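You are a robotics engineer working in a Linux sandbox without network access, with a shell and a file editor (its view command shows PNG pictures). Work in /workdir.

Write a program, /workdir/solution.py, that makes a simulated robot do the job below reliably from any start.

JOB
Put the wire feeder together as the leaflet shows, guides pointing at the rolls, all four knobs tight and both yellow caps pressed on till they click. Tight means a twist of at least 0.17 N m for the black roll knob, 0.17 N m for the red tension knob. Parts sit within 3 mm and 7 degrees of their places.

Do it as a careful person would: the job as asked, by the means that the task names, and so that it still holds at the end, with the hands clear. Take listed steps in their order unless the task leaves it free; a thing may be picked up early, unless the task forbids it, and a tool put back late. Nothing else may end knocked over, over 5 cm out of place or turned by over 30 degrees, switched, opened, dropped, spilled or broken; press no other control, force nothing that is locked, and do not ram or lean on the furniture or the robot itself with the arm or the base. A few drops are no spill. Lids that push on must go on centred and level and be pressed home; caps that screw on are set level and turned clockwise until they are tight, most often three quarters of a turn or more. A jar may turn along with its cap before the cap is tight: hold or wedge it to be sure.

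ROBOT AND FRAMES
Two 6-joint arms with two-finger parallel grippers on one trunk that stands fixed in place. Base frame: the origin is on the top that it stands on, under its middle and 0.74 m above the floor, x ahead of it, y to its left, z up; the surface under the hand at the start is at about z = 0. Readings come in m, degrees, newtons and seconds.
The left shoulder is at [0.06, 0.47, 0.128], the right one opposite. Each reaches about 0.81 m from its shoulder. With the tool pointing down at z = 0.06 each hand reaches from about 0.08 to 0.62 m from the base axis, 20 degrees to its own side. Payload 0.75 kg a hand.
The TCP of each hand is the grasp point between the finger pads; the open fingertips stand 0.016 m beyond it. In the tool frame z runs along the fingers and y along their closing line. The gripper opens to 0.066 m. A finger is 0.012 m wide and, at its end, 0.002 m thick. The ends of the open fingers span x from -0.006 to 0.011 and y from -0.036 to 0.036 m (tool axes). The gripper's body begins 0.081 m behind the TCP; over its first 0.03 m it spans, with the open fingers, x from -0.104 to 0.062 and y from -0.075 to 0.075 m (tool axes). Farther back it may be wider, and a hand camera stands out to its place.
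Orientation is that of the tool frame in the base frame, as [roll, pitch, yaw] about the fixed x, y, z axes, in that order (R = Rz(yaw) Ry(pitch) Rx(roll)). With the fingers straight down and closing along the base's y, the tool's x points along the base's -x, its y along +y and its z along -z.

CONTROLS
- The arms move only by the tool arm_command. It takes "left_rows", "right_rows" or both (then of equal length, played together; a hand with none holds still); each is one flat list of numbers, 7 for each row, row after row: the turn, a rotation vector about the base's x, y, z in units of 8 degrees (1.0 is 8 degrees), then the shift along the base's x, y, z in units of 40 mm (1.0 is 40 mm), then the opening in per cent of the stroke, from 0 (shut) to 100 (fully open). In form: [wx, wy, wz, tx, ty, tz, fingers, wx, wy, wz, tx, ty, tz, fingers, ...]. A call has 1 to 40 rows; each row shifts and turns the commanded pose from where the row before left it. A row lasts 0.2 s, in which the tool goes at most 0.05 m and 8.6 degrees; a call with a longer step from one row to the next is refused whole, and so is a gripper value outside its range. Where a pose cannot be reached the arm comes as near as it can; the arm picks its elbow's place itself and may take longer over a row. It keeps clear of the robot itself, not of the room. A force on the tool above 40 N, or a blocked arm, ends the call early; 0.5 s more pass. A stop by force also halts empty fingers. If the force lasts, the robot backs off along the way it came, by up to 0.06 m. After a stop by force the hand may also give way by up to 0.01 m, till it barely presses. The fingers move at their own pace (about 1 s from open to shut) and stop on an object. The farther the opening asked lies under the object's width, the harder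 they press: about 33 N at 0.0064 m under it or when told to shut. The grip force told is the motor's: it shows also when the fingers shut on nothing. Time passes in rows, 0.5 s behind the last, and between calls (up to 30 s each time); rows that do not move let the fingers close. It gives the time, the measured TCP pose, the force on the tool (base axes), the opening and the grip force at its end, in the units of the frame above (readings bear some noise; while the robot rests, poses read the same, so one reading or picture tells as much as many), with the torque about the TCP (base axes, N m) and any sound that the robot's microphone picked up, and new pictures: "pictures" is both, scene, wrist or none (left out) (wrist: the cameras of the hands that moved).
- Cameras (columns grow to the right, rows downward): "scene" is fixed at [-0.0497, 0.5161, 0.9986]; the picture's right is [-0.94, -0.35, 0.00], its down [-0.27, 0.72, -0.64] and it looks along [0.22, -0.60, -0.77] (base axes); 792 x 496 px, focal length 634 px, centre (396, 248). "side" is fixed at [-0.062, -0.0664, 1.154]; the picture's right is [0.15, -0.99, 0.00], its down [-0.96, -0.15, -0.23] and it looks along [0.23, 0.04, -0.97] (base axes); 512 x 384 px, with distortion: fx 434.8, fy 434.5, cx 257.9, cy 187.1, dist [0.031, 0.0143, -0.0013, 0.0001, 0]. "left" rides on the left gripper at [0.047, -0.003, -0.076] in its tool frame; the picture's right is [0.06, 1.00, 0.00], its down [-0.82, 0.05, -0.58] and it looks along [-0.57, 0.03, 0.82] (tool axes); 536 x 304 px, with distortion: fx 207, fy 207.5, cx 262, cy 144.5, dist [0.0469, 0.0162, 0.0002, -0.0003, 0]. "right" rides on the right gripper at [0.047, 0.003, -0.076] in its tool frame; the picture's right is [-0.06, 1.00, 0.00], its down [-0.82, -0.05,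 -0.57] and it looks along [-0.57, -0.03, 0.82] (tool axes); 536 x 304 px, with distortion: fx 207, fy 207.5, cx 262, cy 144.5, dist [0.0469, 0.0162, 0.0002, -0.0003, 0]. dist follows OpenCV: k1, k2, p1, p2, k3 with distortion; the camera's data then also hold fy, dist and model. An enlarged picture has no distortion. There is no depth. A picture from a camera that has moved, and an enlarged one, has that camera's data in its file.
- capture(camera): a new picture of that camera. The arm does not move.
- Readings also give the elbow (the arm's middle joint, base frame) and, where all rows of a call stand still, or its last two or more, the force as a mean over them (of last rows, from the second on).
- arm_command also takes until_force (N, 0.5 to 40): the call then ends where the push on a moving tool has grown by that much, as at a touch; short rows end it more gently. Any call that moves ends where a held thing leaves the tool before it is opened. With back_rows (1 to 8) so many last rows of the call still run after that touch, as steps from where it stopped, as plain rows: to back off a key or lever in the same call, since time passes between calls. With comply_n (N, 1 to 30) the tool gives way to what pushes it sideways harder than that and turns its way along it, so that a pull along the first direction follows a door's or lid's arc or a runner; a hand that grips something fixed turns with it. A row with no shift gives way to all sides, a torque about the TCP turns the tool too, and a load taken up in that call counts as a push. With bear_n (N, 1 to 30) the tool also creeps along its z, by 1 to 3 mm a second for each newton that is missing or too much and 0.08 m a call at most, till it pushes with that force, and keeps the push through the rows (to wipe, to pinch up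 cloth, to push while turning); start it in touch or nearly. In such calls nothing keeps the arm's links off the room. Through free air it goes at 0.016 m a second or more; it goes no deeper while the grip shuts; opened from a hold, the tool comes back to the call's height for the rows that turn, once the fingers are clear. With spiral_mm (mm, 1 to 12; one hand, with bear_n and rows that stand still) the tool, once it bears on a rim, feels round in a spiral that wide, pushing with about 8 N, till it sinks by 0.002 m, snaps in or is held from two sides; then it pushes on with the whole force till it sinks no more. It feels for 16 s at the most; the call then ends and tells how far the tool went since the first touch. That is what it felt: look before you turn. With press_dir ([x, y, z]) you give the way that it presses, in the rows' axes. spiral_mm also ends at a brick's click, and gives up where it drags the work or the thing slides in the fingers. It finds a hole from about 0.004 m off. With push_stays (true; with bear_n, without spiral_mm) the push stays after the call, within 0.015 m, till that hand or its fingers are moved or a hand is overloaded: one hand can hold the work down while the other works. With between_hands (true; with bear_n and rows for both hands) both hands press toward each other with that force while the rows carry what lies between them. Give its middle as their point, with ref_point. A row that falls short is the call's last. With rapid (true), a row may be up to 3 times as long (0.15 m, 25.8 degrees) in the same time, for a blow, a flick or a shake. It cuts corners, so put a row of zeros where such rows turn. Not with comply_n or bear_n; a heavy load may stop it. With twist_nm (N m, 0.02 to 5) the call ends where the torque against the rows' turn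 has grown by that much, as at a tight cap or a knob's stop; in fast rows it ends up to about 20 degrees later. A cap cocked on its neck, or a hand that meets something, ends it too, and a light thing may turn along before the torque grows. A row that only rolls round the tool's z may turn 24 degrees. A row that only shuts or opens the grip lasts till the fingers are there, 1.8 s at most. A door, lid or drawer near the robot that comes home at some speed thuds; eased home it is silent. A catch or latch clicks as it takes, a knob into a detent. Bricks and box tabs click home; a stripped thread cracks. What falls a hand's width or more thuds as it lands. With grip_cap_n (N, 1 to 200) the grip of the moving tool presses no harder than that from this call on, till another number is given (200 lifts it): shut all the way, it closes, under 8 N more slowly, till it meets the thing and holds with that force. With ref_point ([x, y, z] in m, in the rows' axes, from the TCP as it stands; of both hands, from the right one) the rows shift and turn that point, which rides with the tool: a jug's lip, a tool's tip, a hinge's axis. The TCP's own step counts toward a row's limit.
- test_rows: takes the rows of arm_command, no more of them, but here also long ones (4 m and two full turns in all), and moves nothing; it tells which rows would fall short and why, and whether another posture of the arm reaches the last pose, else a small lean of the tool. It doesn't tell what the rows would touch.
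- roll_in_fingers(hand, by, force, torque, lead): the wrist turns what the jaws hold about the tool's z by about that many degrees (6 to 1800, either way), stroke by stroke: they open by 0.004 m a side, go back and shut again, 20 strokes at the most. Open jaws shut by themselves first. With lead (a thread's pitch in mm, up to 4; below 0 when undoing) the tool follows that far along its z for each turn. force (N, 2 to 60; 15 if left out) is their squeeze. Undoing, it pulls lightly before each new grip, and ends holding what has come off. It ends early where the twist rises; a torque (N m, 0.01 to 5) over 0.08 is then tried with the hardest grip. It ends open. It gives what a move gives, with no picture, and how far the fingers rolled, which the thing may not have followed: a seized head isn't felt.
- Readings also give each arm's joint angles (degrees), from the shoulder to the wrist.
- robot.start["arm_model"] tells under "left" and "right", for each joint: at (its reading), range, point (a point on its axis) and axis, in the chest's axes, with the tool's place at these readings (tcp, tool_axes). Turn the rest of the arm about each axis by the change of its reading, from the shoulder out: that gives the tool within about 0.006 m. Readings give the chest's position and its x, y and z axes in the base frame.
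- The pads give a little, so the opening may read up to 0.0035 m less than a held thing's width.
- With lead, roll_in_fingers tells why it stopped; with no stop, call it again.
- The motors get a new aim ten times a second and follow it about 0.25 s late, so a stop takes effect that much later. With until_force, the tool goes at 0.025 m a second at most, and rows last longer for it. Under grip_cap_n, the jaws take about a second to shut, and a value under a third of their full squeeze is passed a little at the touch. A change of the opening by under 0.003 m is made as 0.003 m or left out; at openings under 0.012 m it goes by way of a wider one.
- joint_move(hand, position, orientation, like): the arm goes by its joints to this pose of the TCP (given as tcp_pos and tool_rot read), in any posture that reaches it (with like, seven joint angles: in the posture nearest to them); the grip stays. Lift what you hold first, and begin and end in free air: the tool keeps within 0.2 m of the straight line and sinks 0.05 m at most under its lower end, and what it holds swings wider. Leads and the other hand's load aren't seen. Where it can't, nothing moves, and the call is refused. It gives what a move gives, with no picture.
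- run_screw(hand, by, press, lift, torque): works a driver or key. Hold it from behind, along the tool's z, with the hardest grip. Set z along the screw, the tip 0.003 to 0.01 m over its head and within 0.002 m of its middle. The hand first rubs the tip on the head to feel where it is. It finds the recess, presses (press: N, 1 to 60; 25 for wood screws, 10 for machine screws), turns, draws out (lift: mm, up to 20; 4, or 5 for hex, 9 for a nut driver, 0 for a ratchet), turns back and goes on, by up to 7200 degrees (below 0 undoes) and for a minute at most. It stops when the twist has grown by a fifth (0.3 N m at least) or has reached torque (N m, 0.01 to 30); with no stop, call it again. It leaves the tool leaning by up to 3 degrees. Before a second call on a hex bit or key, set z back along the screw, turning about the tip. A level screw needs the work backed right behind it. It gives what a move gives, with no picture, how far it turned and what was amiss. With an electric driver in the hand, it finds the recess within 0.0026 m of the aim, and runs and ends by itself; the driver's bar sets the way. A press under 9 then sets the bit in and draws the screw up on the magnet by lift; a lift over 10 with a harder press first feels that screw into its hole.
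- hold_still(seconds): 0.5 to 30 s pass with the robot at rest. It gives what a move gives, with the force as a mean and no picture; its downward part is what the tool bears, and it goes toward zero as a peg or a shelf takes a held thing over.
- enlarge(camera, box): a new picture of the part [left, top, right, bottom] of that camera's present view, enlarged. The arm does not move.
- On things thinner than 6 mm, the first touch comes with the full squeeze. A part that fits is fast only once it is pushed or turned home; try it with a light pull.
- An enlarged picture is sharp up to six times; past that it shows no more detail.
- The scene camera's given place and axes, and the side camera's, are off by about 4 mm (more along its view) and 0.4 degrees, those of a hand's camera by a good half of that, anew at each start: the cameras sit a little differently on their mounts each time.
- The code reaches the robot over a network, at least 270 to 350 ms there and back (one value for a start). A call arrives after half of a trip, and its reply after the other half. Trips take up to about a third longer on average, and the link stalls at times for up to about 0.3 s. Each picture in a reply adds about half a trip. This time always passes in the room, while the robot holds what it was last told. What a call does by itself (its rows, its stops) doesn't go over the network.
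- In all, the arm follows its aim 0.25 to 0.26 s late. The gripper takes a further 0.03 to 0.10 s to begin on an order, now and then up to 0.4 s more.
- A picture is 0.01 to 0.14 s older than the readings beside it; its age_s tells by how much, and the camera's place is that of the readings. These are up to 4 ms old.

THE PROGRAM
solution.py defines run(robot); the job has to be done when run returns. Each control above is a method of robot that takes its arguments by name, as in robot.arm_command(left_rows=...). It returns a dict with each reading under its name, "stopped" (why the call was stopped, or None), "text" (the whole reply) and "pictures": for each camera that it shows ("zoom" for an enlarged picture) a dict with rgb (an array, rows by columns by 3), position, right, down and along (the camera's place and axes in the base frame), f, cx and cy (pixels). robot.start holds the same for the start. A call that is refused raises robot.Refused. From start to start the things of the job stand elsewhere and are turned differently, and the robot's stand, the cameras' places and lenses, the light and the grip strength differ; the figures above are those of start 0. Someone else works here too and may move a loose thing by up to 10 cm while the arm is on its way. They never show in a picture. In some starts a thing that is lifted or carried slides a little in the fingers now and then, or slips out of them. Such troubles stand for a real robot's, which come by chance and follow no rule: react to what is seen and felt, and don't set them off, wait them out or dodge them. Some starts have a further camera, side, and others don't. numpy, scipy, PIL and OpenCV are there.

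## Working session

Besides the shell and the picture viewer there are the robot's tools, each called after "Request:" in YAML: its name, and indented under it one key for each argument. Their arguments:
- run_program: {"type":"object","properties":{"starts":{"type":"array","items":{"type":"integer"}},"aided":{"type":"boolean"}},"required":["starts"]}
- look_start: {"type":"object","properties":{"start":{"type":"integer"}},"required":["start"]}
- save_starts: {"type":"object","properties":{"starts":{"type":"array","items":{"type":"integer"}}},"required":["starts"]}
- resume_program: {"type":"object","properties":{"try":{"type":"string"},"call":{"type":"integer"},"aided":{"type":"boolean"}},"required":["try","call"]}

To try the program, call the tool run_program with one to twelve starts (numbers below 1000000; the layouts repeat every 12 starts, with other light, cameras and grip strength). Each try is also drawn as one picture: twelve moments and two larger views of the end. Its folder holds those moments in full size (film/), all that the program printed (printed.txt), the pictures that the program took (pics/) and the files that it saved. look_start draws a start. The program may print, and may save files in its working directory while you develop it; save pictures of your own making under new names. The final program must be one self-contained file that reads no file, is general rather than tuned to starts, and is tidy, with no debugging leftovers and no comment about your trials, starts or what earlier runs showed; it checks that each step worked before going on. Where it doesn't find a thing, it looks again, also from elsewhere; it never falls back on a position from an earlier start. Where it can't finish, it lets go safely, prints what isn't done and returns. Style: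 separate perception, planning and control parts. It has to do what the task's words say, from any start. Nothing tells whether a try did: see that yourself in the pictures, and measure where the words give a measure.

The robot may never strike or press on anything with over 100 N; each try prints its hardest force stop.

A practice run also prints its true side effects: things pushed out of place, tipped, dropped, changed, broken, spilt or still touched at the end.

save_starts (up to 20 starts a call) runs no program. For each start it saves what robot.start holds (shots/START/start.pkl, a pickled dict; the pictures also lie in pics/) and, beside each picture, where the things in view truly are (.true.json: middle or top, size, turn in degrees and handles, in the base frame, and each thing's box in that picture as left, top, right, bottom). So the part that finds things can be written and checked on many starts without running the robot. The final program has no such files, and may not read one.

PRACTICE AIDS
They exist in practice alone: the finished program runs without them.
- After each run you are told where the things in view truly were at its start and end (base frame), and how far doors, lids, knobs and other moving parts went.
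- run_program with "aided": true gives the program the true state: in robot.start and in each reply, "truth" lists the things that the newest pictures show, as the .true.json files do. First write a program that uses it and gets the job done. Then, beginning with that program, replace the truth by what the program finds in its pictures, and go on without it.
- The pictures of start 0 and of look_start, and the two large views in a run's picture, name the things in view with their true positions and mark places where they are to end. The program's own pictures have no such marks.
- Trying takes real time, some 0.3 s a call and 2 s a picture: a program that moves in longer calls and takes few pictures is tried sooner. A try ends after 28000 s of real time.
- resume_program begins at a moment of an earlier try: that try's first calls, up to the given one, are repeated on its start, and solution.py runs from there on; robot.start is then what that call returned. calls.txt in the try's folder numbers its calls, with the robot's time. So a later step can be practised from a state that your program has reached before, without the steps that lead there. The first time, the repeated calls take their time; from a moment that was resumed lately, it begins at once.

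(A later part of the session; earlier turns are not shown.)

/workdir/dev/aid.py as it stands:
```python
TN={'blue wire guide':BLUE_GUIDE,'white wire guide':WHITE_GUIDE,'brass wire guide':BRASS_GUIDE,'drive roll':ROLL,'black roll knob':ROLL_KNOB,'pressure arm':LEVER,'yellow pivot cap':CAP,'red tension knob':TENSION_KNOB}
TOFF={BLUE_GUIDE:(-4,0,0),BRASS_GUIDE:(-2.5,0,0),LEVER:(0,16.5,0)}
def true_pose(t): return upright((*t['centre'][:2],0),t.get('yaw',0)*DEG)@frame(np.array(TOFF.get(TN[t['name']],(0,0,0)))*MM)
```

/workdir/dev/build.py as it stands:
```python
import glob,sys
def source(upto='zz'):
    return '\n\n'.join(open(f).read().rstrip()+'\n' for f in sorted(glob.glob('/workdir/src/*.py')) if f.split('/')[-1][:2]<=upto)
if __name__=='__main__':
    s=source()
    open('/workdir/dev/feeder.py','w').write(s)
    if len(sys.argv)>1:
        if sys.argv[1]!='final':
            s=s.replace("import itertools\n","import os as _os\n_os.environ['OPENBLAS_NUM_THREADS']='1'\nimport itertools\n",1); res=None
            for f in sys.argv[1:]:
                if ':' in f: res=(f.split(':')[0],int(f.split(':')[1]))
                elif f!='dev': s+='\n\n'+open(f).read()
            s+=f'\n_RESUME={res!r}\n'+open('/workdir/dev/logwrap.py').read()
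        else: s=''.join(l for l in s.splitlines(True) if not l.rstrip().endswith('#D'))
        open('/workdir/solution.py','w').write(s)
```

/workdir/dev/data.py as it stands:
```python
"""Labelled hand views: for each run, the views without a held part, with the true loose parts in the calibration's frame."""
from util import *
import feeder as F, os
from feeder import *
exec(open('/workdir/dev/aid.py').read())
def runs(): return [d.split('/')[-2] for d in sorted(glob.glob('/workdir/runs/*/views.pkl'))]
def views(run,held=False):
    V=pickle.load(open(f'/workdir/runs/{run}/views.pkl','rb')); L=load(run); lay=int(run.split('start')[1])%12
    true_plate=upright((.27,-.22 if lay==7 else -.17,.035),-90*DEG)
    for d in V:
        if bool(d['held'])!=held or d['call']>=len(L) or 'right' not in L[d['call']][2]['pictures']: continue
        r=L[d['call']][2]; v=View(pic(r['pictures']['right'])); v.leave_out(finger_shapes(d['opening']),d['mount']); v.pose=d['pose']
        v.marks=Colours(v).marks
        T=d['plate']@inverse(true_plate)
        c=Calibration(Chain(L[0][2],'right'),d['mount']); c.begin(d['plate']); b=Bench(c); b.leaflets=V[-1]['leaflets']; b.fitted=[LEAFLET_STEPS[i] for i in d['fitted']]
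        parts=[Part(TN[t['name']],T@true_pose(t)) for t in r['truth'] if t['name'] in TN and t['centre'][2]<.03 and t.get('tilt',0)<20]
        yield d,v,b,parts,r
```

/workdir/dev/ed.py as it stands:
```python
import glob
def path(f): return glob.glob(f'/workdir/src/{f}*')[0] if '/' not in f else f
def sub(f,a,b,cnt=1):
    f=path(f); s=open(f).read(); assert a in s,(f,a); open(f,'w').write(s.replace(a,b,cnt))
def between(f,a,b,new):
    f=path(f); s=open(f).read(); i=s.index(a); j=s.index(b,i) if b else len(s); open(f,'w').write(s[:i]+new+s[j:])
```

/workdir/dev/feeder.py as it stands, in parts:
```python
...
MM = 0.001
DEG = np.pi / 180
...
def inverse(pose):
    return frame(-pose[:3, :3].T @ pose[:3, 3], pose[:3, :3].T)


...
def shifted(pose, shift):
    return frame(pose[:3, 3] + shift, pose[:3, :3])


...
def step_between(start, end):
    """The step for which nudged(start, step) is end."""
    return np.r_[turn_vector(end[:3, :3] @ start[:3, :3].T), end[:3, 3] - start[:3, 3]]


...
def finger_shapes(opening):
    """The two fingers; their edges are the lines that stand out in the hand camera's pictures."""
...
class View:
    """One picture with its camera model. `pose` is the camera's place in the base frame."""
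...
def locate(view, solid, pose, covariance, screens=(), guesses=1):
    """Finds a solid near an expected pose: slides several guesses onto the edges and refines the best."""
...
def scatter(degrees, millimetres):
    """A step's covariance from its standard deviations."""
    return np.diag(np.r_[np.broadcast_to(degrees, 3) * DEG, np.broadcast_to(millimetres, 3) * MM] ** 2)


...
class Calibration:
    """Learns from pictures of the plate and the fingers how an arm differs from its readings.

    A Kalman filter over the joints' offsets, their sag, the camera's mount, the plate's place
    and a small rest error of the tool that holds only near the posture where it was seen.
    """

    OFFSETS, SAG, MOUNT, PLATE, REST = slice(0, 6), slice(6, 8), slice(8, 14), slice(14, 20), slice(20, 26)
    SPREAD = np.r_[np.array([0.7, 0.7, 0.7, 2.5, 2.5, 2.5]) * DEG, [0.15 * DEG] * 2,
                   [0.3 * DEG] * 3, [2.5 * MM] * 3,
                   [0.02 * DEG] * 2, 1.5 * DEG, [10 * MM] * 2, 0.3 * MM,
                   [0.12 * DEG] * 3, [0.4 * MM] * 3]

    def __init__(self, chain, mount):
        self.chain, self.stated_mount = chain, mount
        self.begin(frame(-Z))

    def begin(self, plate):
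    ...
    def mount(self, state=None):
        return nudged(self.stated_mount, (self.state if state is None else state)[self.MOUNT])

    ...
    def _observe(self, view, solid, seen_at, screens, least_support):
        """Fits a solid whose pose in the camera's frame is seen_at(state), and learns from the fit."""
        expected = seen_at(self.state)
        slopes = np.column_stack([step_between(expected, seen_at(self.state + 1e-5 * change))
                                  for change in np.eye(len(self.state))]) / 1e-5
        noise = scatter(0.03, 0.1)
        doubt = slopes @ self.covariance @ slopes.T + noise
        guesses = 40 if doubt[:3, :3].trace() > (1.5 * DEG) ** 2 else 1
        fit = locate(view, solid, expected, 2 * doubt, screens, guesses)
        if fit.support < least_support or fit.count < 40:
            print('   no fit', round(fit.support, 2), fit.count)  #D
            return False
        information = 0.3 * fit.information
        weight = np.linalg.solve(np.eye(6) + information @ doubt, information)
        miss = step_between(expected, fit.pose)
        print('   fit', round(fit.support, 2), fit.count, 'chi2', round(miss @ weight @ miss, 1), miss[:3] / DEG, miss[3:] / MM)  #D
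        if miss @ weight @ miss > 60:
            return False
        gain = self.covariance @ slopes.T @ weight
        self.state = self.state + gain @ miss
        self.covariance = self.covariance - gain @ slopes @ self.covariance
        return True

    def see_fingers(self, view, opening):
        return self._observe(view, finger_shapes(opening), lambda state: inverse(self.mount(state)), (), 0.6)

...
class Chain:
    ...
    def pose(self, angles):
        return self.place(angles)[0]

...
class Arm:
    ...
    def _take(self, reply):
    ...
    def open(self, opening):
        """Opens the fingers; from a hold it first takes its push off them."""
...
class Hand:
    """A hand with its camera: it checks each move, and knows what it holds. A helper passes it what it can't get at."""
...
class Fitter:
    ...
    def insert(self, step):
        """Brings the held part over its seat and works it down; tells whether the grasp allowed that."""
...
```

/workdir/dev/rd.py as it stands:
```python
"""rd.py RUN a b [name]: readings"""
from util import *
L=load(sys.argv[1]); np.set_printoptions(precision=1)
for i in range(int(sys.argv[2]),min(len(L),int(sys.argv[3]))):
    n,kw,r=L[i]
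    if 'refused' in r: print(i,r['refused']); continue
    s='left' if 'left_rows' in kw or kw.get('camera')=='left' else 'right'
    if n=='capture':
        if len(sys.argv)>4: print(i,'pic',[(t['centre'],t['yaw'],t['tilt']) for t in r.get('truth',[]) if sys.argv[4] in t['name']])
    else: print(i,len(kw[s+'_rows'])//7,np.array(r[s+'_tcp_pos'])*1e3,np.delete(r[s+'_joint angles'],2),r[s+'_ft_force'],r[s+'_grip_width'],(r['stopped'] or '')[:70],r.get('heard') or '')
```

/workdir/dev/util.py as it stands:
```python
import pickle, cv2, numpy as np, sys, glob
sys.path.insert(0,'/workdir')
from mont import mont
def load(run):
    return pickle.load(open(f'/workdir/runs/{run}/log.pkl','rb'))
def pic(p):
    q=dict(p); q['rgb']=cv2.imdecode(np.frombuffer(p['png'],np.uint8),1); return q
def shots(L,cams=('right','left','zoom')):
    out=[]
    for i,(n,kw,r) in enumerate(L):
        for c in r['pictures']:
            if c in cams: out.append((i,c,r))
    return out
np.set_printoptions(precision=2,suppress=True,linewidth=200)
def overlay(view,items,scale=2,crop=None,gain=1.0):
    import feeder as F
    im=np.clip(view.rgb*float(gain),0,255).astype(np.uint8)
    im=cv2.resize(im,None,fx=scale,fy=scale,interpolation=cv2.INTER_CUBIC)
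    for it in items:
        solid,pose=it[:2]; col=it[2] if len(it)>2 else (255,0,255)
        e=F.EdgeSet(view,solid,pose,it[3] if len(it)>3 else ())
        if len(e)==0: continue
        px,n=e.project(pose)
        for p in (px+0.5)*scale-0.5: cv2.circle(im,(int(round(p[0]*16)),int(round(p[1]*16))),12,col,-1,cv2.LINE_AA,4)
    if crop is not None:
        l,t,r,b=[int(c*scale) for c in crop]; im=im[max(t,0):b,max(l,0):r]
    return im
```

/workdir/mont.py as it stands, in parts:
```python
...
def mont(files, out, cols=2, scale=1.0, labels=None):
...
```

```bash
cd /workdir; for d in runs/02[124]_* runs/01[6789]_*; do [ -f $d/out.txt ] && echo "$(basename $d) $(head -18 $d/out.txt | grep 'fit' | awk '{ if($1=="no") printf "no%s ",$3; else printf "%s/%s ",$2,$5}')"; done | cut -c1-200; cat src/25_hand.py; sed -n 1,60p src/30_fit.py
```

```text
021_start103 0.92/0.5 0.69/2.8 0.95/0.1 0.76/4.2 0.91/0.0 0.76/2.4 0.91/0.1 0.72/4.6 0.87/0.1 0.75/3.1 0.69/0.4 0.76/1.0 0.77/1.2 0.72/1.5 0.74/1.9 no0.72 
021_start108 0.97/2.8 0.68/2.2 0.94/0.6 0.73/2.1 0.9/0.2 0.74/0.4 0.92/0.2 0.73/2.6 0.82/0.2 0.74/3.7 0.68/0.4 0.74/0.7 0.74/0.9 0.73/0.9 0.74/2.5 no0.77 
021_start110 0.92/3.0 0.67/2.6 0.94/0.0 0.75/1.2 0.9/0.0 0.73/7.9 0.87/0.1 0.68/1.9 0.84/0.1 0.7/3.8 0.67/0.6 0.75/0.8 0.73/4.6 0.68/0.9 0.7/2.7 no0.65 
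021_start111 0.92/6.3 0.63/3.1 0.9/0.6 0.67/2.4 0.9/0.3 0.68/0.8 0.91/0.2 0.65/5.5 0.81/0.3 0.66/3.3 0.63/0.9 0.67/1.4 0.68/1.1 0.65/2.2 0.66/2.4 no0.69 
021_start112 0.94/2.2 0.66/2.2 0.93/0.2 0.7/6.9 0.91/0.2 0.72/3.8 0.9/0.1 0.7/3.9 0.84/0.2 0.71/3.9 0.66/1.5 0.7/2.9 0.72/1.1 0.7/1.4 0.71/2.4 no0.57 
021_start113 0.69/3.1 0.65/15.2 0.68/0.4 0.71/1.9 no0.6 0.71/6.4 0.62/0.3 0.67/7.3 no0.57 0.7/9.4 0.65/1.9 0.71/1.1 0.71/9.6 0.67/3.1 0.7/5.5 no0.72 
021_start114 0.88/2.3 0.66/5.2 0.94/0.3 0.69/4.1 0.89/0.1 0.71/2.1 0.89/0.1 0.68/3.4 0.82/0.2 0.7/4.3 0.66/0.8 0.69/0.8 0.71/1.1 0.68/0.7 0.7/2.7 no0.0 
021_start115 0.92/1.4 0.67/3.7 0.94/0.4 0.73/1.9 0.89/0.2 0.73/2.1 0.89/0.1 0.7/3.0 0.85/0.1 0.73/6.8 0.67/0.7 0.73/1.0 0.73/0.6 0.7/1.0 0.73/4.5 no0.69 
021_start116 0.92/1.3 0.61/9.3 0.93/0.2 0.68/2.3 0.86/0.0 0.68/4.0 0.86/0.1 0.64/2.0 0.78/0.2 0.65/3.2 0.61/1.1 0.68/0.9 0.68/2.3 0.64/0.6 0.65/2.1 no0.73 
021_start117 0.93/2.1 0.63/10.8 0.89/0.3 0.7/4.8 0.9/0.2 0.7/2.3 0.89/0.1 0.66/0.8 0.82/0.2 0.66/3.7 0.63/0.8 0.7/1.3 0.7/1.4 0.66/0.4 0.66/2.5 no0.73 
022_start108 0.97/2.7 0.68/2.1 0.94/0.6 0.73/1.2 0.89/0.2 0.74/0.8 0.91/0.2 0.73/2.6 0.82/0.2 0.72/3.5 0.68/0.3 0.73/0.7 0.74/1.5 0.73/1.0 0.72/2.3 no0.77 
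022_start113 0.69/3.0 0.64/14.9 0.67/0.6 0.7/1.8 no0.6 0.72/4.6 0.62/0.2 0.67/7.1 no0.57 0.7/11.5 0.64/1.6 0.7/1.3 0.72/9.0 0.67/3.1 0.7/6.8 no0.72 
022_start118 0.93/3.2 no0.6 0.92/0.6 0.66/1.2 0.88/0.3 0.64/4.5 0.78/0.2 0.61/3.4 0.78/0.4 0.63/8.2 0.6/0.6 0.65/2.8 0.64/1.9 0.61/0.8 0.63/5.6 no0.67 
022_start119 0.93/1.2 0.66/1.3 0.93/0.1 0.72/3.7 0.91/0.1 0.73/3.7 0.9/0.2 0.69/4.5 0.84/0.2 0.7/7.2 0.66/0.9 0.72/1.5 0.73/0.7 0.69/2.2 0.7/5.3 no0.73 
022_start121 0.93/1.6 0.69/0.5 0.94/0.1 0.75/2.2 0.9/0.1 0.75/4.6 0.92/0.1 0.72/3.2 0.87/0.1 0.75/2.8 0.69/0.9 0.75/1.6 0.75/1.6 0.72/1.4 0.75/1.8 no0.68 
022_start122 0.96/3.1 0.68/2.6 0.94/0.3 0.71/1.4 0.9/0.1 0.71/4.6 0.88/0.1 0.69/2.6 0.82/0.3 0.69/4.6 0.68/1.2 0.71/1.4 0.71/3.4 0.69/1.1 0.69/3.2 no0.69 
022_start123 0.91/0.7 0.64/4.3 0.93/0.1 0.7/2.1 0.89/0.1 0.71/0.6 0.9/0.0 0.67/4.8 0.83/0.1 0.68/4.2 0.64/1.1 0.7/0.8 0.71/0.8 0.67/1.5 0.68/2.8 no0.0 
022_start124 0.9/2.0 0.64/1.6 0.93/0.3 0.68/5.6 0.85/0.2 0.7/3.1 0.91/0.2 0.63/1.9 0.82/0.3 0.68/5.9 0.64/2.5 0.68/1.5 0.69/0.9 0.63/1.2 0.68/3.6 no0.0 
022_start126 0.88/3.4 0.63/4.9 0.93/0.3 0.67/3.4 0.91/0.1 0.69/2.5 0.85/0.1 0.61/3.2 0.8/0.2 0.65/4.1 0.63/0.6 0.67/0.5 0.69/2.8 0.61/0.9 0.65/2.6 no0.7 
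022_start127 0.92/5.4 0.65/2.5 0.94/0.2 0.7/2.7 0.9/0.1 0.71/1.5 0.92/0.1 0.71/4.0 0.82/0.1 0.71/6.0 0.64/0.8 0.7/1.1 0.71/0.9 0.71/1.3 0.71/3.9 no0.73 
024_start131 0.63/7.1 0.68/5.0 0.61/3.0 0.73/10.8 no0.57 0.76/11.2 0.63/0.6 0.71/17.8 no0.57 0.72/22.1 0.68/1.5 0.73/2.5 0.75/16.7 0.71/7.7 0.72/13.9 no0.71 
024_start138 0.86/0.2 0.65/5.7 0.92/0.1 0.69/4.4 0.89/0.2 0.71/3.1 0.91/0.1 0.66/13.1 0.84/0.2 0.7/7.7 0.65/0.9 0.69/1.4 0.72/2.5 0.66/7.0 0.7/5.9 no0.0 
018_start27 0.93/3.1 0.64/3.2 0.92/0.1 0.71/2.8 0.9/0.1 0.72/1.7 0.9/0.1 0.66/2.7 0.84/0.1 0.69/3.5 0.64/0.5 0.71/1.3 0.72/0.6 0.66/0.7 0.69/2.4 no0.69 
018_start35 0.91/1.1 0.67/0.5 0.9/0.1 0.67/4.9 0.89/0.1 0.69/1.7 0.88/0.1 0.67/3.0 0.8/0.2 0.68/5.9 0.67/0.8 0.67/1.1 0.69/0.6 0.67/1.0 0.67/3.7 no0.68 
018_start36 0.92/6.6 0.68/1.6 0.94/0.6 0.75/1.1 0.89/0.2 0.75/0.9 0.9/0.1 0.72/4.9 0.83/0.1 0.73/3.4 0.68/1.0 0.75/0.9 0.75/0.8 0.72/2.4 0.73/2.3 no0.74 
018_start37 0.91/2.7 0.69/0.7 0.93/0.2 0.74/1.3 0.91/0.1 0.77/1.8 0.87/0.0 0.71/1.3 0.85/0.1 0.74/3.7 0.69/0.2 0.74/0.8 0.77/1.1 0.71/0.6 0.74/2.4 no0.7 
018_start38 0.95/2.2 0.68/2.1 0.95/0.4 0.73/2.9 0.91/0.0 0.74/2.2 0.9/0.0 0.69/2.2 0.82/0.1 0.71/4.6 0.68/0.5 0.73/1.4 0.74/2.1 0.69/0.9 0.71/3.2 no0.73 
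018_start41 0.94/1.2 0.69/9.7 0.95/0.3 0.71/0.1 0.91/0.1 0.73/3.3 0.88/0.1 0.69/1.1 0.85/0.2 0.7/6.6 0.69/1.2 0.71/1.4 0.73/1.3 0.7/0.6 0.7/4.8 no0.72 
018_start42 0.88/3.1 no0.59 0.91/0.4 0.67/8.3 0.88/0.2 0.65/3.2 0.89/0.2 no0.6 0.8/0.3 0.63/15.9 0.59/1.6 0.66/1.3 0.65/3.3 0.6/2.9 0.63/4.2 no0.59 
018_start54 0.91/2.0 0.66/5.6 0.94/0.4 0.71/4.6 0.91/0.1 0.72/6.5 0.9/0.1 0.68/4.6 0.86/0.2 0.69/4.1 0.66/0.5 0.7/1.2 0.72/4.7 0.68/1.6 0.69/3.0 no0.61 
018_start56 0.94/1.5 0.61/7.5 0.93/0.2 0.72/2.4 0.88/0.1 0.71/5.3 0.88/0.1 0.67/3.2 0.81/0.2 0.67/9.3 0.61/0.7 0.72/1.3 0.71/1.0 0.67/2.8 0.67/6.4 no0.71 
018_start66 0.88/3.3 0.62/4.7 0.91/0.2 0.63/3.2 0.87/0.2 0.66/1.0 0.86/0.2 0.61/6.6 0.8/0.3 0.64/7.2 0.62/1.0 0.63/0.9 0.66/1.2 0.61/2.8 0.64/4.8 no0.61 
018_start68 0.61/5.9 no0.56 no0.59 0.69/7.6 no0.56 0.69/20.8 no0.57 0.61/28.7 no0.56 0.63/4.8 0.56/1.3 0.69/3.4 0.69/14.0 0.61/6.3 0.63/2.2 no0.65 
018_start78 0.88/3.1 0.64/5.4 0.95/0.2 0.7/5.8 0.9/0.0 0.72/4.2 0.9/0.1 0.65/5.7 0.84/0.2 0.69/18.2 0.64/0.9 0.7/1.8 0.72/4.1 0.65/3.2 0.69/12.0 no0.66 
019_start25 0.92/2.5 0.68/0.5 0.91/0.1 0.74/3.4 0.9/0.1 0.75/4.4 0.89/0.1 0.69/4.8 0.86/0.1 0.72/3.2 0.67/0.9 0.74/1.0 0.75/1.7 0.69/2.6 0.72/2.1 no0.0 
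019_start26 0.62/4.0 0.71/4.8 no0.6 0.77/1.9 0.62/0.0 0.78/16.9 no0.57 0.73/6.7 0.68/65.3 0.75/10.7 0.71/2.4 0.77/2.1 0.78/7.8 0.73/2.4 0.75/5.9 no0.69 
019_start29 0.93/2.9 no0.55 0.88/0.7 0.63/8.9 0.87/0.5 0.62/4.4 0.85/0.2 no0.59 0.78/0.5 no0.6 0.55/1.6 0.62/1.6 0.62/2.0 0.59/6.2 0.6/11.6 no0.61 
019_start31 0.96/0.7 0.67/3.6 0.92/0.1 0.7/0.5 0.89/0.1 0.71/6.1 0.92/0.1 0.7/3.0 0.8/0.1 0.7/5.3 0.67/1.1 0.7/2.0 0.71/1.9 0.7/2.0 0.7/3.4 no0.71 
019_start33 0.89/2.9 no0.59 0.86/0.1 0.66/2.9 0.9/0.1 0.66/3.3 0.84/0.2 0.62/4.1 0.79/0.4 0.63/9.8 0.59/0.9 0.66/3.8 0.66/1.7 0.62/1.1 0.63/6.1 no0.7 
019_start45 0.92/2.2 0.65/3.5 0.92/0.1 0.73/3.5 0.91/0.1 0.73/3.0 0.88/0.1 0.66/2.8 0.86/0.1 0.7/3.1 0.65/0.5 0.73/1.9 0.73/0.9 0.66/0.9 0.7/2.2 no0.7 
019_start46 0.93/3.4 0.67/1.1 0.93/0.4 0.72/2.8 0.88/0.2 0.72/3.4 0.88/0.1 0.7/4.1 0.83/0.1 0.73/2.3 0.67/1.4 0.72/1.6 0.72/1.1 0.7/1.8 0.73/1.4 no0.0 
019_start47 0.9/0.7 0.65/0.8 0.93/0.3 0.7/3.9 0.91/0.1 0.72/2.8 0.91/0.0 0.66/5.4 0.85/0.1 0.7/5.6 0.65/1.0 0.7/1.3 0.72/2.5 0.66/1.0 0.7/3.6 no0.76 
019_start48 0.95/3.2 0.63/1.0 0.93/0.3 0.71/0.9 0.88/0.1 0.72/1.1 0.87/0.1 0.65/2.7 0.82/0.1 0.66/4.1 0.63/0.4 0.71/1.0 0.72/0.9 0.65/1.2 0.66/2.8 no0.74 
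019_start51 0.93/0.4 0.66/4.2 0.91/0.1 0.73/1.9 0.89/0.1 0.74/0.7 0.91/0.0 0.68/3.4 0.85/0.1 0.7/8.2 0.66/1.4 0.73/1.6 0.74/0.3 0.68/1.5 0.7/6.9 no0.72 
# =============================================================================
# The robot's own shapes (millimetres; the hand in its tool frame)
# =============================================================================

PAD_MIDDLE = np.array([2.6, 0, 0]) * MM
PINCH = np.array([1.5, 0, 8]) * MM
FINGERS_DOWN = frame(rotation=turn(X * np.pi))
FULL_OPENING = 66 * MM
ARM_BASE = (Solid().turned((0, 0, 0), Z, [(0, 108), (10, 108)], edges=False)
            .turned((0, 0, 0), Z, [(10, 62), (70, 78), (160, 78)], edges=False)
            .box((-200, -55, 0), (0, 55, 60), edges=False))
TRUNK = (Solid().turned((0, 0, 0), Z, [(0, 47), (40, 47), (95, 32)], edges=False)
         .turned((0, 0, 60), unit(np.array([-0.3, 0, 1])), [(0, 22), (600, 22)], edges=False))


def finger_shapes(opening):
    """The two fingers; their edges are the lines that stand out in the hand camera's pictures."""
    shape = Solid(1.5)
    for side in (-1, 1):
        def place(points):
            return (np.array(points) + (0, opening / 2 / MM, 0)) * (1, side, 1) + PAD_MIDDLE / MM
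        shape.block(place([(-36.0, 8.6, -70), (-4.6, 0, 16), (-36.0, 36.0, -70), (-4.6, 3.3, 16),
                           (23.3, 8.6, -70), (4.6, 0, 16), (23.3, 36.0, -70), (4.6, 3.3, 16)]), edges=False)
        shape.block(place(list(itertools.product((-36, 25), (24, 44), (-70, -43)))), edges=False)
        for line in ([(4.97, 3.89, 14.92), (11.40, 15.12, -14.60)], [(3.8, -0.06, 16), (-3.8, -0.06, 16)],
                     [(-5.40, 0.13, 14.17), (-26.96, 6.17, -45)]):
            shape.line_mark(*place(line), X)
    return shape


@cache
def hand_points(opening):
    """Points all over the fingers and the hand, to test what they would touch."""
    finger = []
    for z in (16, 12, 7, 2, -4, -12, -22, -32):
        back = 16 - z
        finger += itertools.product(np.linspace(-5 - 0.36 * back, 5 + 0.22 * back, 3 + back // 12), (0, 3.5 + 0.38 * back), [z])
    finger += itertools.product((-36, -16, 5, 25), (6, 25, 44), (-43, -70, -111))
    finger = np.array(finger) + (PAD_MIDDLE + opening / 2 * Y) / MM
    body = [*itertools.product((-104, -75), (-25, 0, 25), (-80, -115, -150)), *itertools.product((62,), (-20, 20), (-70, -111)),
            *itertools.product((-35, 35), (-35, 35), (-150, -190, -230))]
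    return np.concatenate([finger, finger * (1, -1, 1), body]) * MM
# =============================================================================
# Perception: pictures, and fitting shapes to their edges
# =============================================================================

class View:
    """One picture with its camera model. `pose` is the camera's place in the base frame."""

    def __init__(self, picture):
        self.rgb = np.ascontiguousarray(picture['rgb'], np.uint8)
        self.image = cv2.GaussianBlur(self.rgb.astype(np.float32), (0, 0), 0.6)
        self.focal = np.array([picture['f'], picture.get('fy', picture['f'])], float)
        self.centre = np.array([picture['cx'], picture['cy']], float) - 0.5
        self.distortion = np.array(picture.get('dist', np.zeros(5)), float)
        axes = np.column_stack([picture[name] for name in ('right', 'down', 'along')])
        left, _, right = np.linalg.svd(axes)
        self.pose = frame(picture['position'], left @ right)
        self.size = np.array(self.rgb.shape[1::-1])
        self.free = np.ones(self.rgb.shape[:2], bool)

    def pixels(self, points):
        """Pixel places of points given in the camera's frame."""
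        depth = np.maximum(points[:, 2], 1e-3)
        x, y = np.clip(points[:, 0] / depth, -3, 3), np.clip(points[:, 1] / depth, -3, 3)
        k1, k2, p1, p2, k3 = self.distortion
        r2 = x * x + y * y
        gain = 1 + r2 * (k1 + r2 * (k2 + r2 * k3))
        bent = np.stack([x * gain + 2 * p1 * x * y + p2 * (r2 + 2 * x * x),
                         y * gain + p1 * (r2 + 2 * y * y) + 2 * p2 * x * y], axis=1)
        return bent * self.focal + self.centre

    def pixels_of_base(self, points):
        return self.pixels(carry(inverse(self.pose), np.atleast_2d(points)))

    def values(self, mark, points):
        """What a map of the picture holds at points of the base frame; zero where the view doesn't show them."""
        pixels = self.pixels_of_base(points.reshape(-1, 3)).reshape(-1, points.shape[-2], 2)
        return cv2.remap(np.float32(mark * self.free), np.float32(pixels), None, cv2.INTER_LINEAR).reshape(points.shape[:-1])

    def rays(self, pixels):
        """The sight lines through pixels, in the camera's frame."""
        matrix = np.array([[self.focal[0], 0, self.centre[0]], [0, self.focal[1], self.centre[1]], [0, 0, 1]])
        flat = cv2.undistortPoints(np.reshape(pixels, (-1, 1, 2)).astype(float), matrix, self.distortion)[:, 0]
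        return np.c_[flat, np.ones(len(flat))]

    def leave_out(self, solid, camera):
        """Marks the pixels that show a solid close by as covered; the camera's pose is given in its frame."""
        columns, rows = np.meshgrid(*(np.arange(1.5, length, 4) for length in self.size))
        covered = solid.hides(camera[:3, 3], carry(camera, self.rays(np.dstack([columns, rows]))), 1.5 * MM)
        self.free &= cv2.resize(np.float32(covered.reshape(rows.shape)), tuple(self.size)) < 0.4

    def on_level(self, pixels, height):
        """Where the sight lines through pixels meet a level plane, in the base frame."""
        rays = self.rays(pixels) @ self.pose[:3, :3].T
        return self.pose[:3, 3] + rays * ((height - self.pose[2, 3]) / np.minimum(rays[:, 2:], -1e-3))

    def shows(self, pixels, border=2):
        """Which pixel places lie in the picture and aren't covered by the fingers."""
        inside = ((pixels >= border) & (pixels <= self.size - 1 - border)).all(axis=1)
        column, row = np.round(pixels[inside]).astype(int).T
        inside[inside] = self.free[row, column]
```

```bash
cd /workdir/dev; python3 build.py; cat > c1.py <<'EOF'
from data import *
run=sys.argv[1]; L=load(run)
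class R:
    start={**L[0][2],'pictures':{c:pic(p) for c,p in L[0][2]['pictures'].items()}}
h=Hand(R,'right'); c=h.calibration; ims=[]
print('stated mount',c.stated_mount[:3,3]/MM)
for i in (2,6):
    r=L[i][2]; h.arm._take(r); v=View(pic(r['pictures']['right'])); m0=c.mount()
    print(i,h.arm.opening)
    c.see_fingers(v,h.arm.opening)
    ims.append(overlay(v,[(finger_shapes(h.arm.opening),inverse(c.stated_mount),(0,255,0)),(finger_shapes(h.arm.opening),inverse(c.mount()),(255,0,255))],3,None,2.0))
mont(ims,'/workdir/tmp/c1.png',1)
EOF
python3 c1.py 024_start131
```

```text
stated mount [ 47.1   1.6 -75.7]Traceback (most recent call last):
  File "/workdir/dev/c1.py", line 8, in <module>
    r=L[i][2]; h.arm._take(r); v=View(pic(r['pictures']['right'])); m0=c.mount()
                                          ~~~~~~~~~~~~~^^^^^^^^^
KeyError: 'right'
```

View /workdir/tmp/c1.png

```text
The path /workdir/tmp/c1.png does not exist. Please provide a valid path.
```

```bash
cd /workdir/dev; sed -i 's/for i in (2,6):/for i in [i for i,e in enumerate(L) if e[0]=="capture"][0:3:2]:/' c1.py; python3 c1.py 024_start131
```

```text
stated mount [ 47.1   1.6 -75.7]Traceback (most recent call last):
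  File "/workdir/dev/c1.py", line 8, in <module>
    r=L[i][2]; h.arm._take(r); v=View(pic(r['pictures']['right'])); m0=c.mount()
               ~~~~~~~~~~~^^^
  File "/workdir/dev/feeder.py", line 1551, in _take
    pose = frame(self.reading('tcp_pos'), Rotation.from_euler('xyz', self.reading('tool_rot') * DEG).as_matrix())
                 ~~~~~~~~~~~~^^^^^^^^^^^
  File "/workdir/dev/feeder.py", line 1564, in reading
    return np.array(self.reply[f'{self.side}_{name}'], float)
                    ~~~~~~~~~~^^^^^^^^^^^^^^^^^^^^^^^
KeyError: 'right_tcp_pos'
```

View /workdir/tmp/c1.png

```text
The path /workdir/tmp/c1.png does not exist. Please provide a valid path.
```

```bash
cd /workdir; cmp solution.py tmp/solution_023.py && echo "solution = clean 023"; cd dev; sed -i 's/h.arm._take(r);/h.arm._take(L[i-1][2]);/' c1.py; python3 c1.py 024_start131; ls -la ../tmp/c1.png
```

```text
solution = clean 023
stated mount [ 47.1   1.6 -75.7]
3 0.066
   fit 0.63 136 chi2 7.1 [ 0.1 -0.5  0.6] [ 1.4 -3.1  2.7]
7 0.066
   no fit 0.57 136
-rw-r--r-- 1 agent agent 2752636 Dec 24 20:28 ../tmp/c1.png
```

View /workdir/tmp/c1.png

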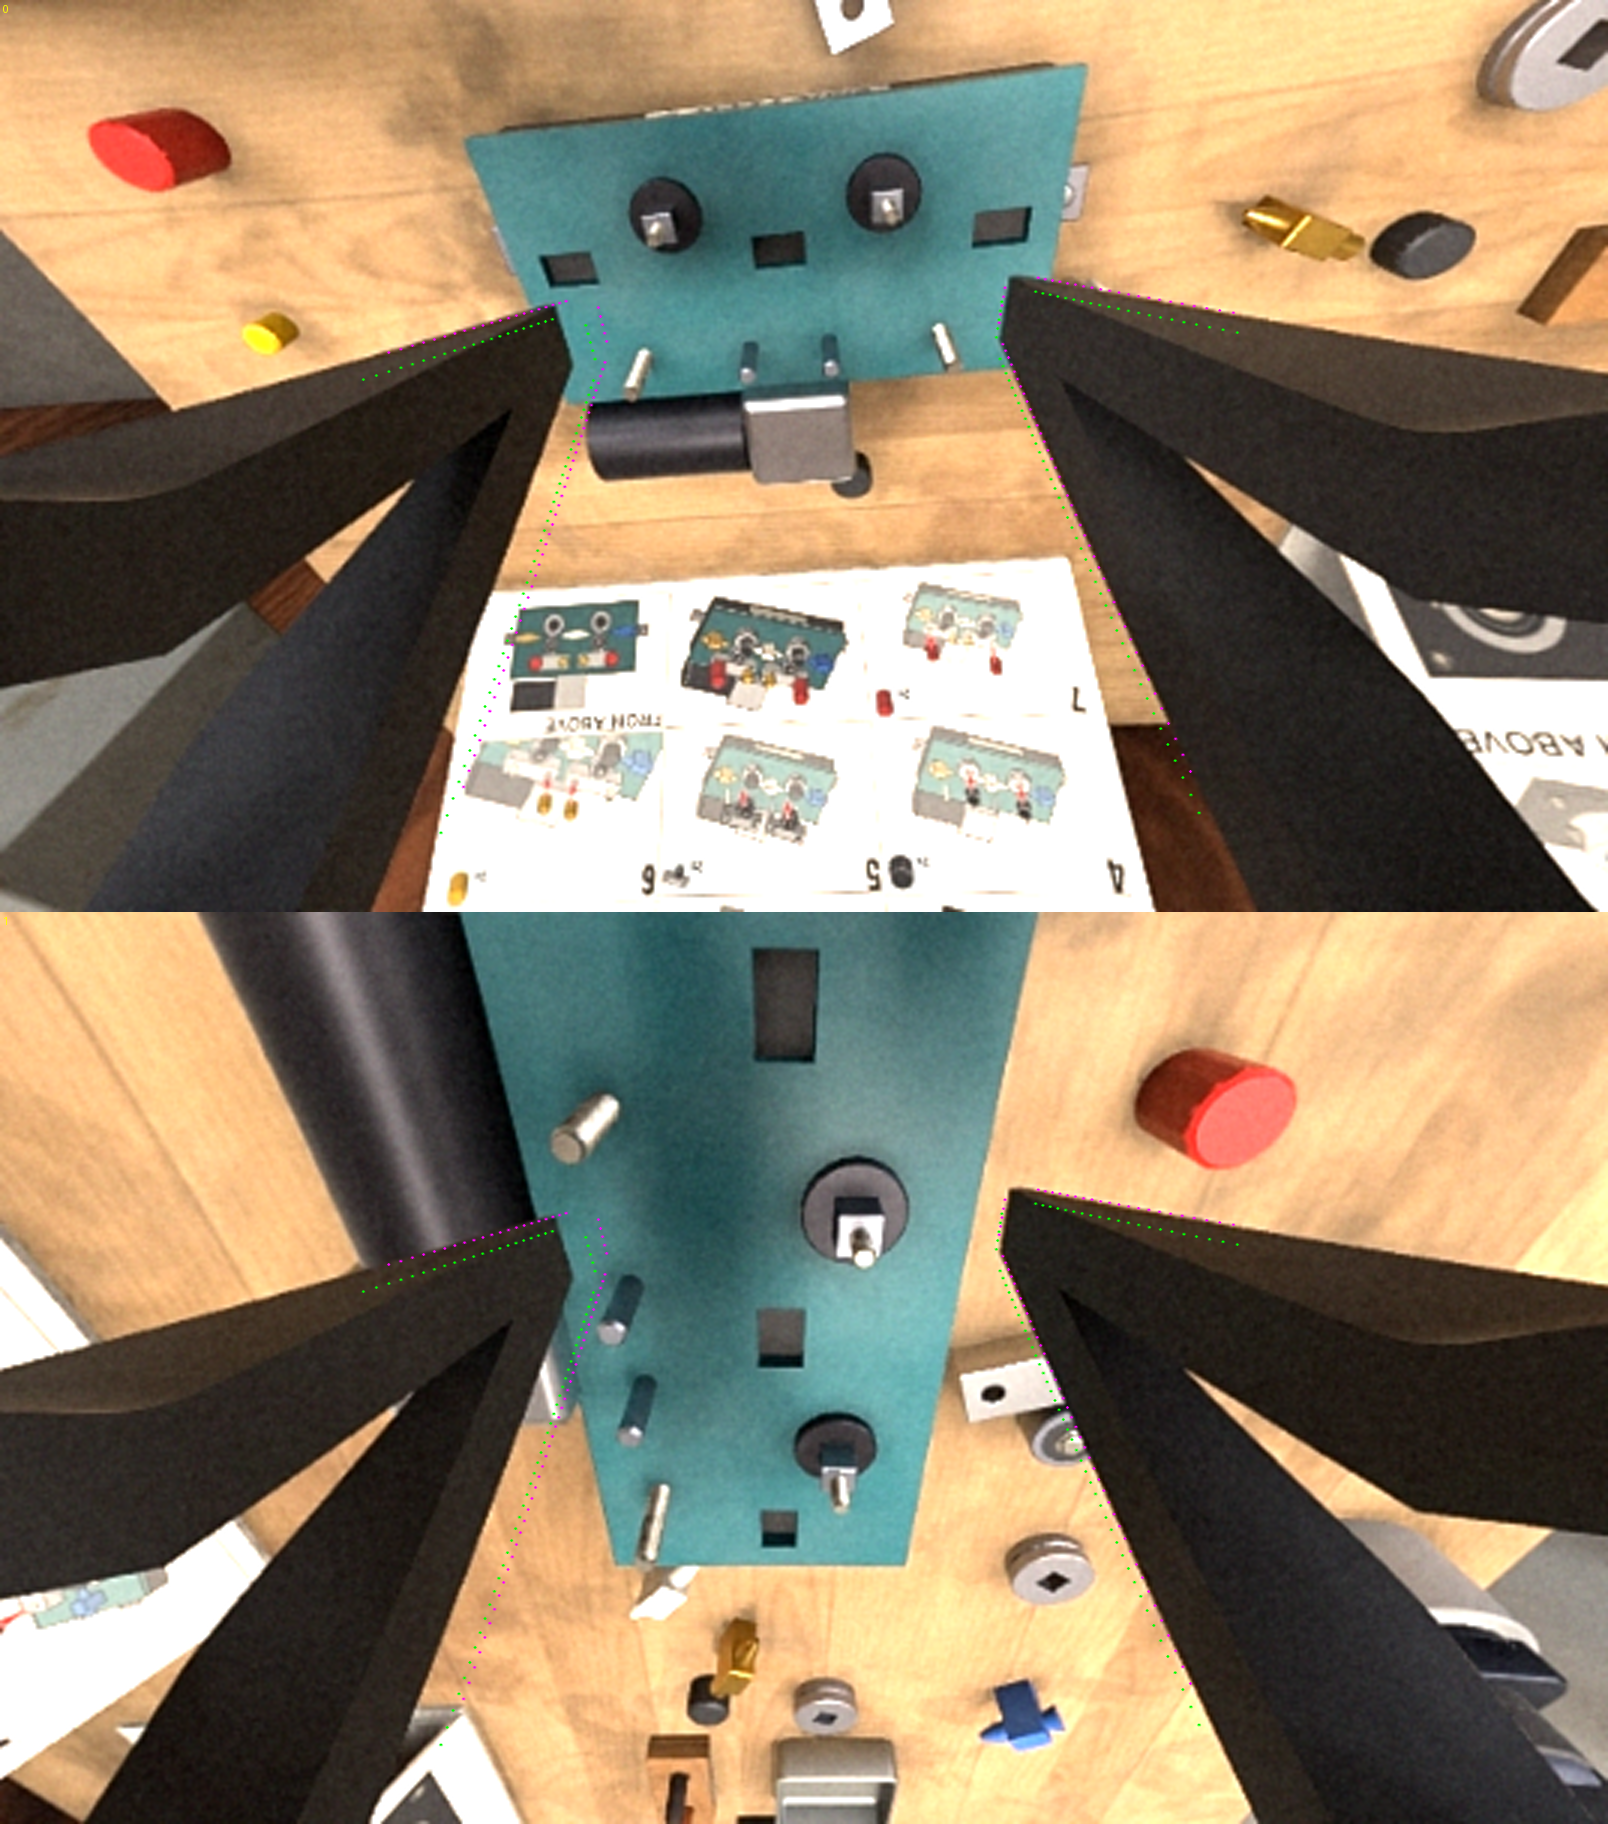

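```bash
cd /workdir/dev; cat > c2.py <<'EOF'
import os; os.environ['OPENBLAS_NUM_THREADS']='1'
from data import *
import time, io, contextlib
starts={}
for f in glob.glob('/workdir/shots/*/start.pkl'): starts[int(f.split('/')[-2])]=lambda f=f: pickle.load(open(f,'rb'))
for f in glob.glob('/workdir/runs/02*/log.pkl'):
    def g(f=f):
        r=pickle.load(open(f,'rb'))[0][2]; return {**r,'pictures':{c:pic(p) for c,p in r['pictures'].items()}}
    starts.setdefault(int(f.split('/')[-2].split('start')[1]),g)
res=[]
for n in sorted(starts):
    class R: start=starts[n]()
    for side in ('right','left'):
        h=Hand(R,side); c=h.calibration; v=View(R.start['pictures'][side])
        seen_at=lambda s: inverse(c.mount(s)); e=seen_at(c.state)
        sl=np.column_stack([step_between(e,seen_at(c.state+1e-5*ch)) for ch in np.eye(26)])/1e-5
        doubt=sl@c.covariance@sl.T+scatter(.03,.1); row=[]
        for k in (1,40):
            t=time.time(); f=locate(v,finger_shapes(h.arm.opening),e,2*doubt,(),k); row+=[f.support,time.time()-t]
        m=step_between(e,f.pose)[3:]/MM; res.append([n,side=='left',*row,*m])
        if min(row[0],row[2])<.78: print(n,side,np.round(row,2),m)
res=np.array(res); print(len(res)); 
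for k in (2,4): print(np.percentile(res[:,k],[0,1,5,10,50,100]),res[:,k+1].mean())
print(res[:,6:].mean(0),res[:,6:].std(0),np.abs(res[:,6:]).max(0))
EOF
python3 c2.py; cd ..; grep -c "does not go down" runs/0{16,17,18,19,21,22}_*/out.txt | grep -v ":0"
```

```text
9 right [0.6 0.1 0.9 0.1] [-1.3  0.3  5.5]
13 right [0.8 0.1 0.8 0.1] [ 0.7  3.2 -5.8]
14 right [0.7 0.1 0.7 0.1] [ 0.9 -2.7 -1.8]
15 left [0.8 0.1 0.8 0.1] [-1.  -0.3  0.7]
16 left [0.6 0.1 0.9 0.1] [-1.1 -0.7 -6.5]
19 right [0.6 0.1 0.8 0.1] [-1.8 -0.6  4.5]
23 right [0.8 0.1 0.8 0.1] [ 1.5  0.2 -3.8]
27 right [0.7 0.1 0.8 0.1] [-0.7 -3.5 -2.5]
28 right [0.6 0.1 0.8 0.1] [-1.7  2.2 -5. ]
33 right [0.8 0.1 0.8 0.1] [ 2.2 -1.4  3.6]
34 left [0.6 0.1 0.8 0.1] [-0.4 -3.3 -5. ]
35 right [0.8 0.1 0.8 0.1] [-1.3  0.5  1.9]
36 right [0.7 0.1 0.8 0.1] [ 0.7  0.5 -6.1]
38 right [0.7 0.1 0.7 0.1] [ 1.9  2.5 -0.5]
42 right [0.7 0.1 0.7 0.1] [ 2.7 -0.2 -3.1]
54 right [0.8 0.1 0.8 0.1] [ 0.1 -2.  -2. ]
54 left [0.7 0.1 0.9 0.1] [ 1.2 -0.5  5.2]
66 left [0.6 0.1 0.9 0.1] [-1.3  1.3 -6.3]
68 right [0.6 0.1 0.9 0.1] [ 3.8  1.5 -5.6]
73 right [0.6 0.1 0.8 0.1] [-0.9 -0.6 -9. ]
79 left [0.7 0.1 0.9 0.1] [ 2.   2.  -6.2]
82 left [0.6 0.1 0.9 0.1] [2.2 3.6 6.9]
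87 right [0.8 0.1 0.8 0.1] [ 1.1  0.7 -3.7]
89 right [0.8 0.1 0.8 0.1] [-2.7 -1.1  2.8]
113 right [0.6 0.1 0.8 0.1] [-1.8 -1.3 -5.9]
114 left [0.6 0.1 0.9 0.1] [ 1.4 -1.  -4.7]
123 left [0.8 0.1 0.8 0.1] [-0.2 -1.1 -2.5]
124 right [0.7 0.1 0.7 0.1] [ 0.5 -2.1  0.6]
131 right [0.7 0.1 0.8 0.1] [-1.6  0.1 -6.8]
224
[0.5 0.6 0.7 0.8 0.9 1. ] 0.050863300051007955
[0.7 0.7 0.8 0.8 0.9 1. ] 0.11270028352737427
[ 0.1 -0.5 -0.6] [1.5 1.6 2.8] [4.2 5.6 9. ]grep: runs/016_*/out.txt: No such file or directory
grep: runs/017_*/out.txt: No such file or directory
```

```bash
cd /workdir; cat > tmp/e24.py <<'EOF'
import sys; sys.path.insert(0,'dev')
from ed import *
sub('40','''        guesses = 40 if doubt[:3, :3].trace() > (1.5 * DEG) ** 2 else 1
''','''        guesses = 40 if doubt[:3, :3].trace() > (1.5 * DEG) ** 2 or doubt[5, 5] > (1.5 * MM) ** 2 else 1
''')
sub('40','[0.3 * DEG] * 3, [2.5 * MM] * 3,','[0.3 * DEG] * 3, [3 * MM] * 3,')
sub('40','inverse(self.mount(state)), (), 0.6)','inverse(self.mount(state)), (), 0.73)')
EOF
python3 tmp/e24.py; cd dev; python3 build.py; cat > c3.py <<'EOF'
import os; os.environ['OPENBLAS_NUM_THREADS']='1'
from data import *
np.set_printoptions(precision=2)
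starts={}
for f in glob.glob('/workdir/shots/*/start.pkl'): starts[int(f.split('/')[-2])]=lambda f=f: pickle.load(open(f,'rb'))
for f in glob.glob('/workdir/runs/02*/log.pkl'):
    def g(f=f):
        r=pickle.load(open(f,'rb'))[0][2]; return {**r,'pictures':{c:pic(p) for c,p in r['pictures'].items()}}
    starts.setdefault(int(f.split('/')[-2].split('start')[1]),g)
bad={}; N=0
for n in sorted(starts):
    class R: start=starts[n]()
    for side in ('right','left'):
        h=Hand(R,side); c=h.calibration; v=View(R.start['pictures'][side]); S=finger_shapes(h.arm.opening)
        seen_at=lambda s: inverse(c.mount(s)); e=seen_at(c.state)
        sl=np.column_stack([step_between(e,seen_at(c.state+1e-5*ch)) for ch in np.eye(26)])/1e-5
        doubt=sl@c.covariance@sl.T+scatter(.03,.1)
        f=locate(v,S,e,2*doubt,(),40)
        best=max((locate(v,S,shifted(e,d*MM*Z),2*doubt) for d in range(-12,13,3)),key=lambda f:f.support); N+=1
        if best.support>f.support+.04: print('better',n,side,f.support,best.support,step_between(f.pose,best.pose)[3:]/MM)
        for d in (-12,-9,9,12):      # a made-up depth error of that size
            e2=e.copy(); e2[2,3]=f.pose[2,3]+d*MM
            g=locate(v,S,e2,2*doubt,(),40); bad[d]=bad.get(d,0)+(abs(g.pose[2,3]-f.pose[2,3])>2*MM)
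print(N,bad)
EOF
python3 c3.py
```

```text
224 {-12: np.int64(18), -9: np.int64(0), 9: np.int64(1), 12: np.int64(42)}
```

```bash
cd /workdir; grep -n -A32 "pressure arm (outlet side) call 344" runs/024_start138/out.txt | cut -c1-190; cd dev; python3 rd.py 024_start138 344 368
```

```text
384:===== pressure arm (outlet side) call 344
385-   no fit 0.0 0
386-   again pressure arm 0.15 0.91 0.94 0.58 [0.5 0.3 0. ]
387-  grasp [  15.4 -293.9   18.7] lean 12 q [110.5 -16.7 142.5  -3.8  66.1 152.2] open 48.0 cost 3.73
388-   t=698.4 miss [0.1 0.1 0.1] [-0.2  1.1  1. ] F [0.2 0.5 2.4]
389-   t=700.6 miss [ 0.2 -0.  -0.2] [0.7 0.2 1.2] F [ 0.3 -1.3 20.1]
390-   >> None | stopped in row 1 (right hand): the force on the tool passed its limit at 40 N (the readings are from after the stop); the commanded pose is now the measured one
391-   width 24.0 9.4
392-   t=703.7 miss [ 0.1  0.3 -0.1] [-0.6 -0.4 -1. ] F [-0.6 -0.7 -4.1]
393-   no fit 0.0 0
394-   held 0.6 211 [-0.   1.3  0.1] [-0.1 -0.  -0.9]
395-  set down at [  -6.6 -250.4    0. ] 0.0
396-   no fit 0.0 0
397-   held 0.7 211 [-0.1 -0.6 -0. ] [-0.   0.1  0.3]
398-   t=709.5 miss [-0.1 -0.2  0. ] [-1.   0.6 -0.1] F [-0.4  1.1  1.5]
399-   t=711.5 miss [-0.2  0.   0.1] [ 1.4  0.  -0. ] F [-0.5  1.1  1.6]
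400-   down [1.1 0.  2.2]
401-   t=718.1 miss [ 0.  -0.1  0.2] [ 1.5  0.2 -0.2] F [-1.4 -0.1 -1.5]
402-   fit 0.77 96 chi2 3.1 [ 0.1  0.2 -0.1] [ 1.3 -0.8 -0.3]
403-   again pressure arm 0.16 0.99 0.93 0.59 [ 0.6 -1.2  0. ]
404-   no fit 0.0 0
405-   again pressure arm 0.15 0.87 0.93 0.72 [-2.2  1.6  0. ]
406-  grasp [  16.  -263.3   18.5] lean 0 q [100.6 -18.4 143.    3.2  57.  -47.6] open 48.0 cost 1.02
407-   t=729.1 miss [-0.6 -0.   0. ] [ 0.4 -0.4 -1.5] F [0.5 0.7 2.8]
408-   t=731.3 miss [-0.2 -0.   0.1] [0.3 0.1 0.1] F [-0.1  1.5  7.8]
409-   width 23.5 33.0
410-   t=734.8 miss [-0.2 -0.2 -0.2] [-0.7 -0.  -0.7] F [-0.5  0.2 -4.5]
411-   no fit 0.0 0
412-   held 0.83 202 [ 0.2 -0.6 -0.7] [-0.2  0.4 -1.7]
413-   fit 0.79 65 chi2 0.3 [ 0. -0.  0.] [ 0.  -0.4  0. ]
414-   held 0.7 202 [ 0.1  0.1 -0. ] [-0.1  0.   0.3]
415-   t=741.7 miss [-0.   0.1  0.3] [0.4 1.5 1. ] F [0.9 1.2 0.4]
416-   t=743.5 miss [-0.   0.2 -0.1] [-0.3  0.8  0.1] F [0.2 0.8 1. ]
345 20 [   8.6 -302.1   70.5] [110.8 -18.2 141.6  -3.5  67.6 151.9] [0.4, 1.7, 2.8] 0.0475  
347 5 [  11.4 -301.7   42.9] [110.2 -13.6 144.3  -4.2  61.  152.7] [0.2, 0.5, 2.4] 0.0475  
348 7 [  12.9 -302.4   21.2] [110.2  -9.8 146.3  -4.7  55.4 153.9] [0.3, -1.3, 20.1] 0.0478  
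349 2 [  13.3 -302.2   21.3] [110.3  -9.7 146.1  -5.   55.6 153.9] [0.5, 0.7, -0.7] 0.024 stopped in row 1 (right hand): the force on the tool passed its limit  
350 5 [  11.5 -302.9   62.2] [110.2 -16.6 142.4  -3.8  66.1 152.1] [-0.6, -0.7, -4.1] 0.0238  
352 8 [ -33.3 -245.2   60.6] [116.1  -2.6 128.5  -4.7  67.5 151.8] [0.7, 0.4, 1.5] 0.0238  
354 5 [ -33.8 -244.6   39.7] [116.   -0.2 130.6  -4.7  62.2 152.2] [-0.4, 1.1, 1.5] 0.0238  
355 6 [ -31.1 -245.    24.8] [115.5   1.7 132.   -4.9  59.  152.2] [-0.5, 1.1, 1.6] 0.0238  
356 5 [ -31.4 -244.9   23. ] [115.6   2.  132.   -4.9  58.6 152.4] [-1.7, -0.5, 10.0] 0.0238  
357 2 [ -31.4 -245.    23.1] [115.5   2.  132.   -4.9  58.6 152.4] [-1.5, 1.6, 1.6] 0.0238  
358 1 [ -31.5 -246.1   23. ] [115.6   2.  132.   -4.8  58.8 152.2] [-2.8, 1.2, 2.0] 0.0443  
359 7 [ -31.  -245.2   77.6] [115.4  -5.3 127.6  -4.3  70.2 150.3] [-1.4, -0.1, -1.5] 0.0448  
360 1 [ -31.3 -245.1   78. ] [115.4  -5.3 127.5  -4.3  70.2 150.5] [-0.1, 0.0, -2.5] 0.0656  
362 25 [  13.1 -272.2   62.8] [100.9 -17.5 142.    2.8  58.5 -46.7] [-1.4, 2.7, 0.0] 0.0478  
364 5 [  12.  -270.4   40.3] [101.  -14.3 144.6   3.3  51.9 -47.3] [0.5, 0.7, 2.8] 0.0478  
365 7 [  12.6 -269.7   19.9] [101.1 -10.9 146.6   3.2  46.  -47.1] [-0.1, 1.5, 7.8] 0.0478  
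366 2 [  13.4 -268.7   19.7] [100.9 -11.  146.7   3.1  45.6 -47.4] [-0.3, 3.1, 5.3] 0.0235  
367 5 [  11.5 -269.2   61.1] [101.2 -17.8 142.6   3.   56.7 -46.8] [-0.5, 0.2, -4.5] 0.0235  
```

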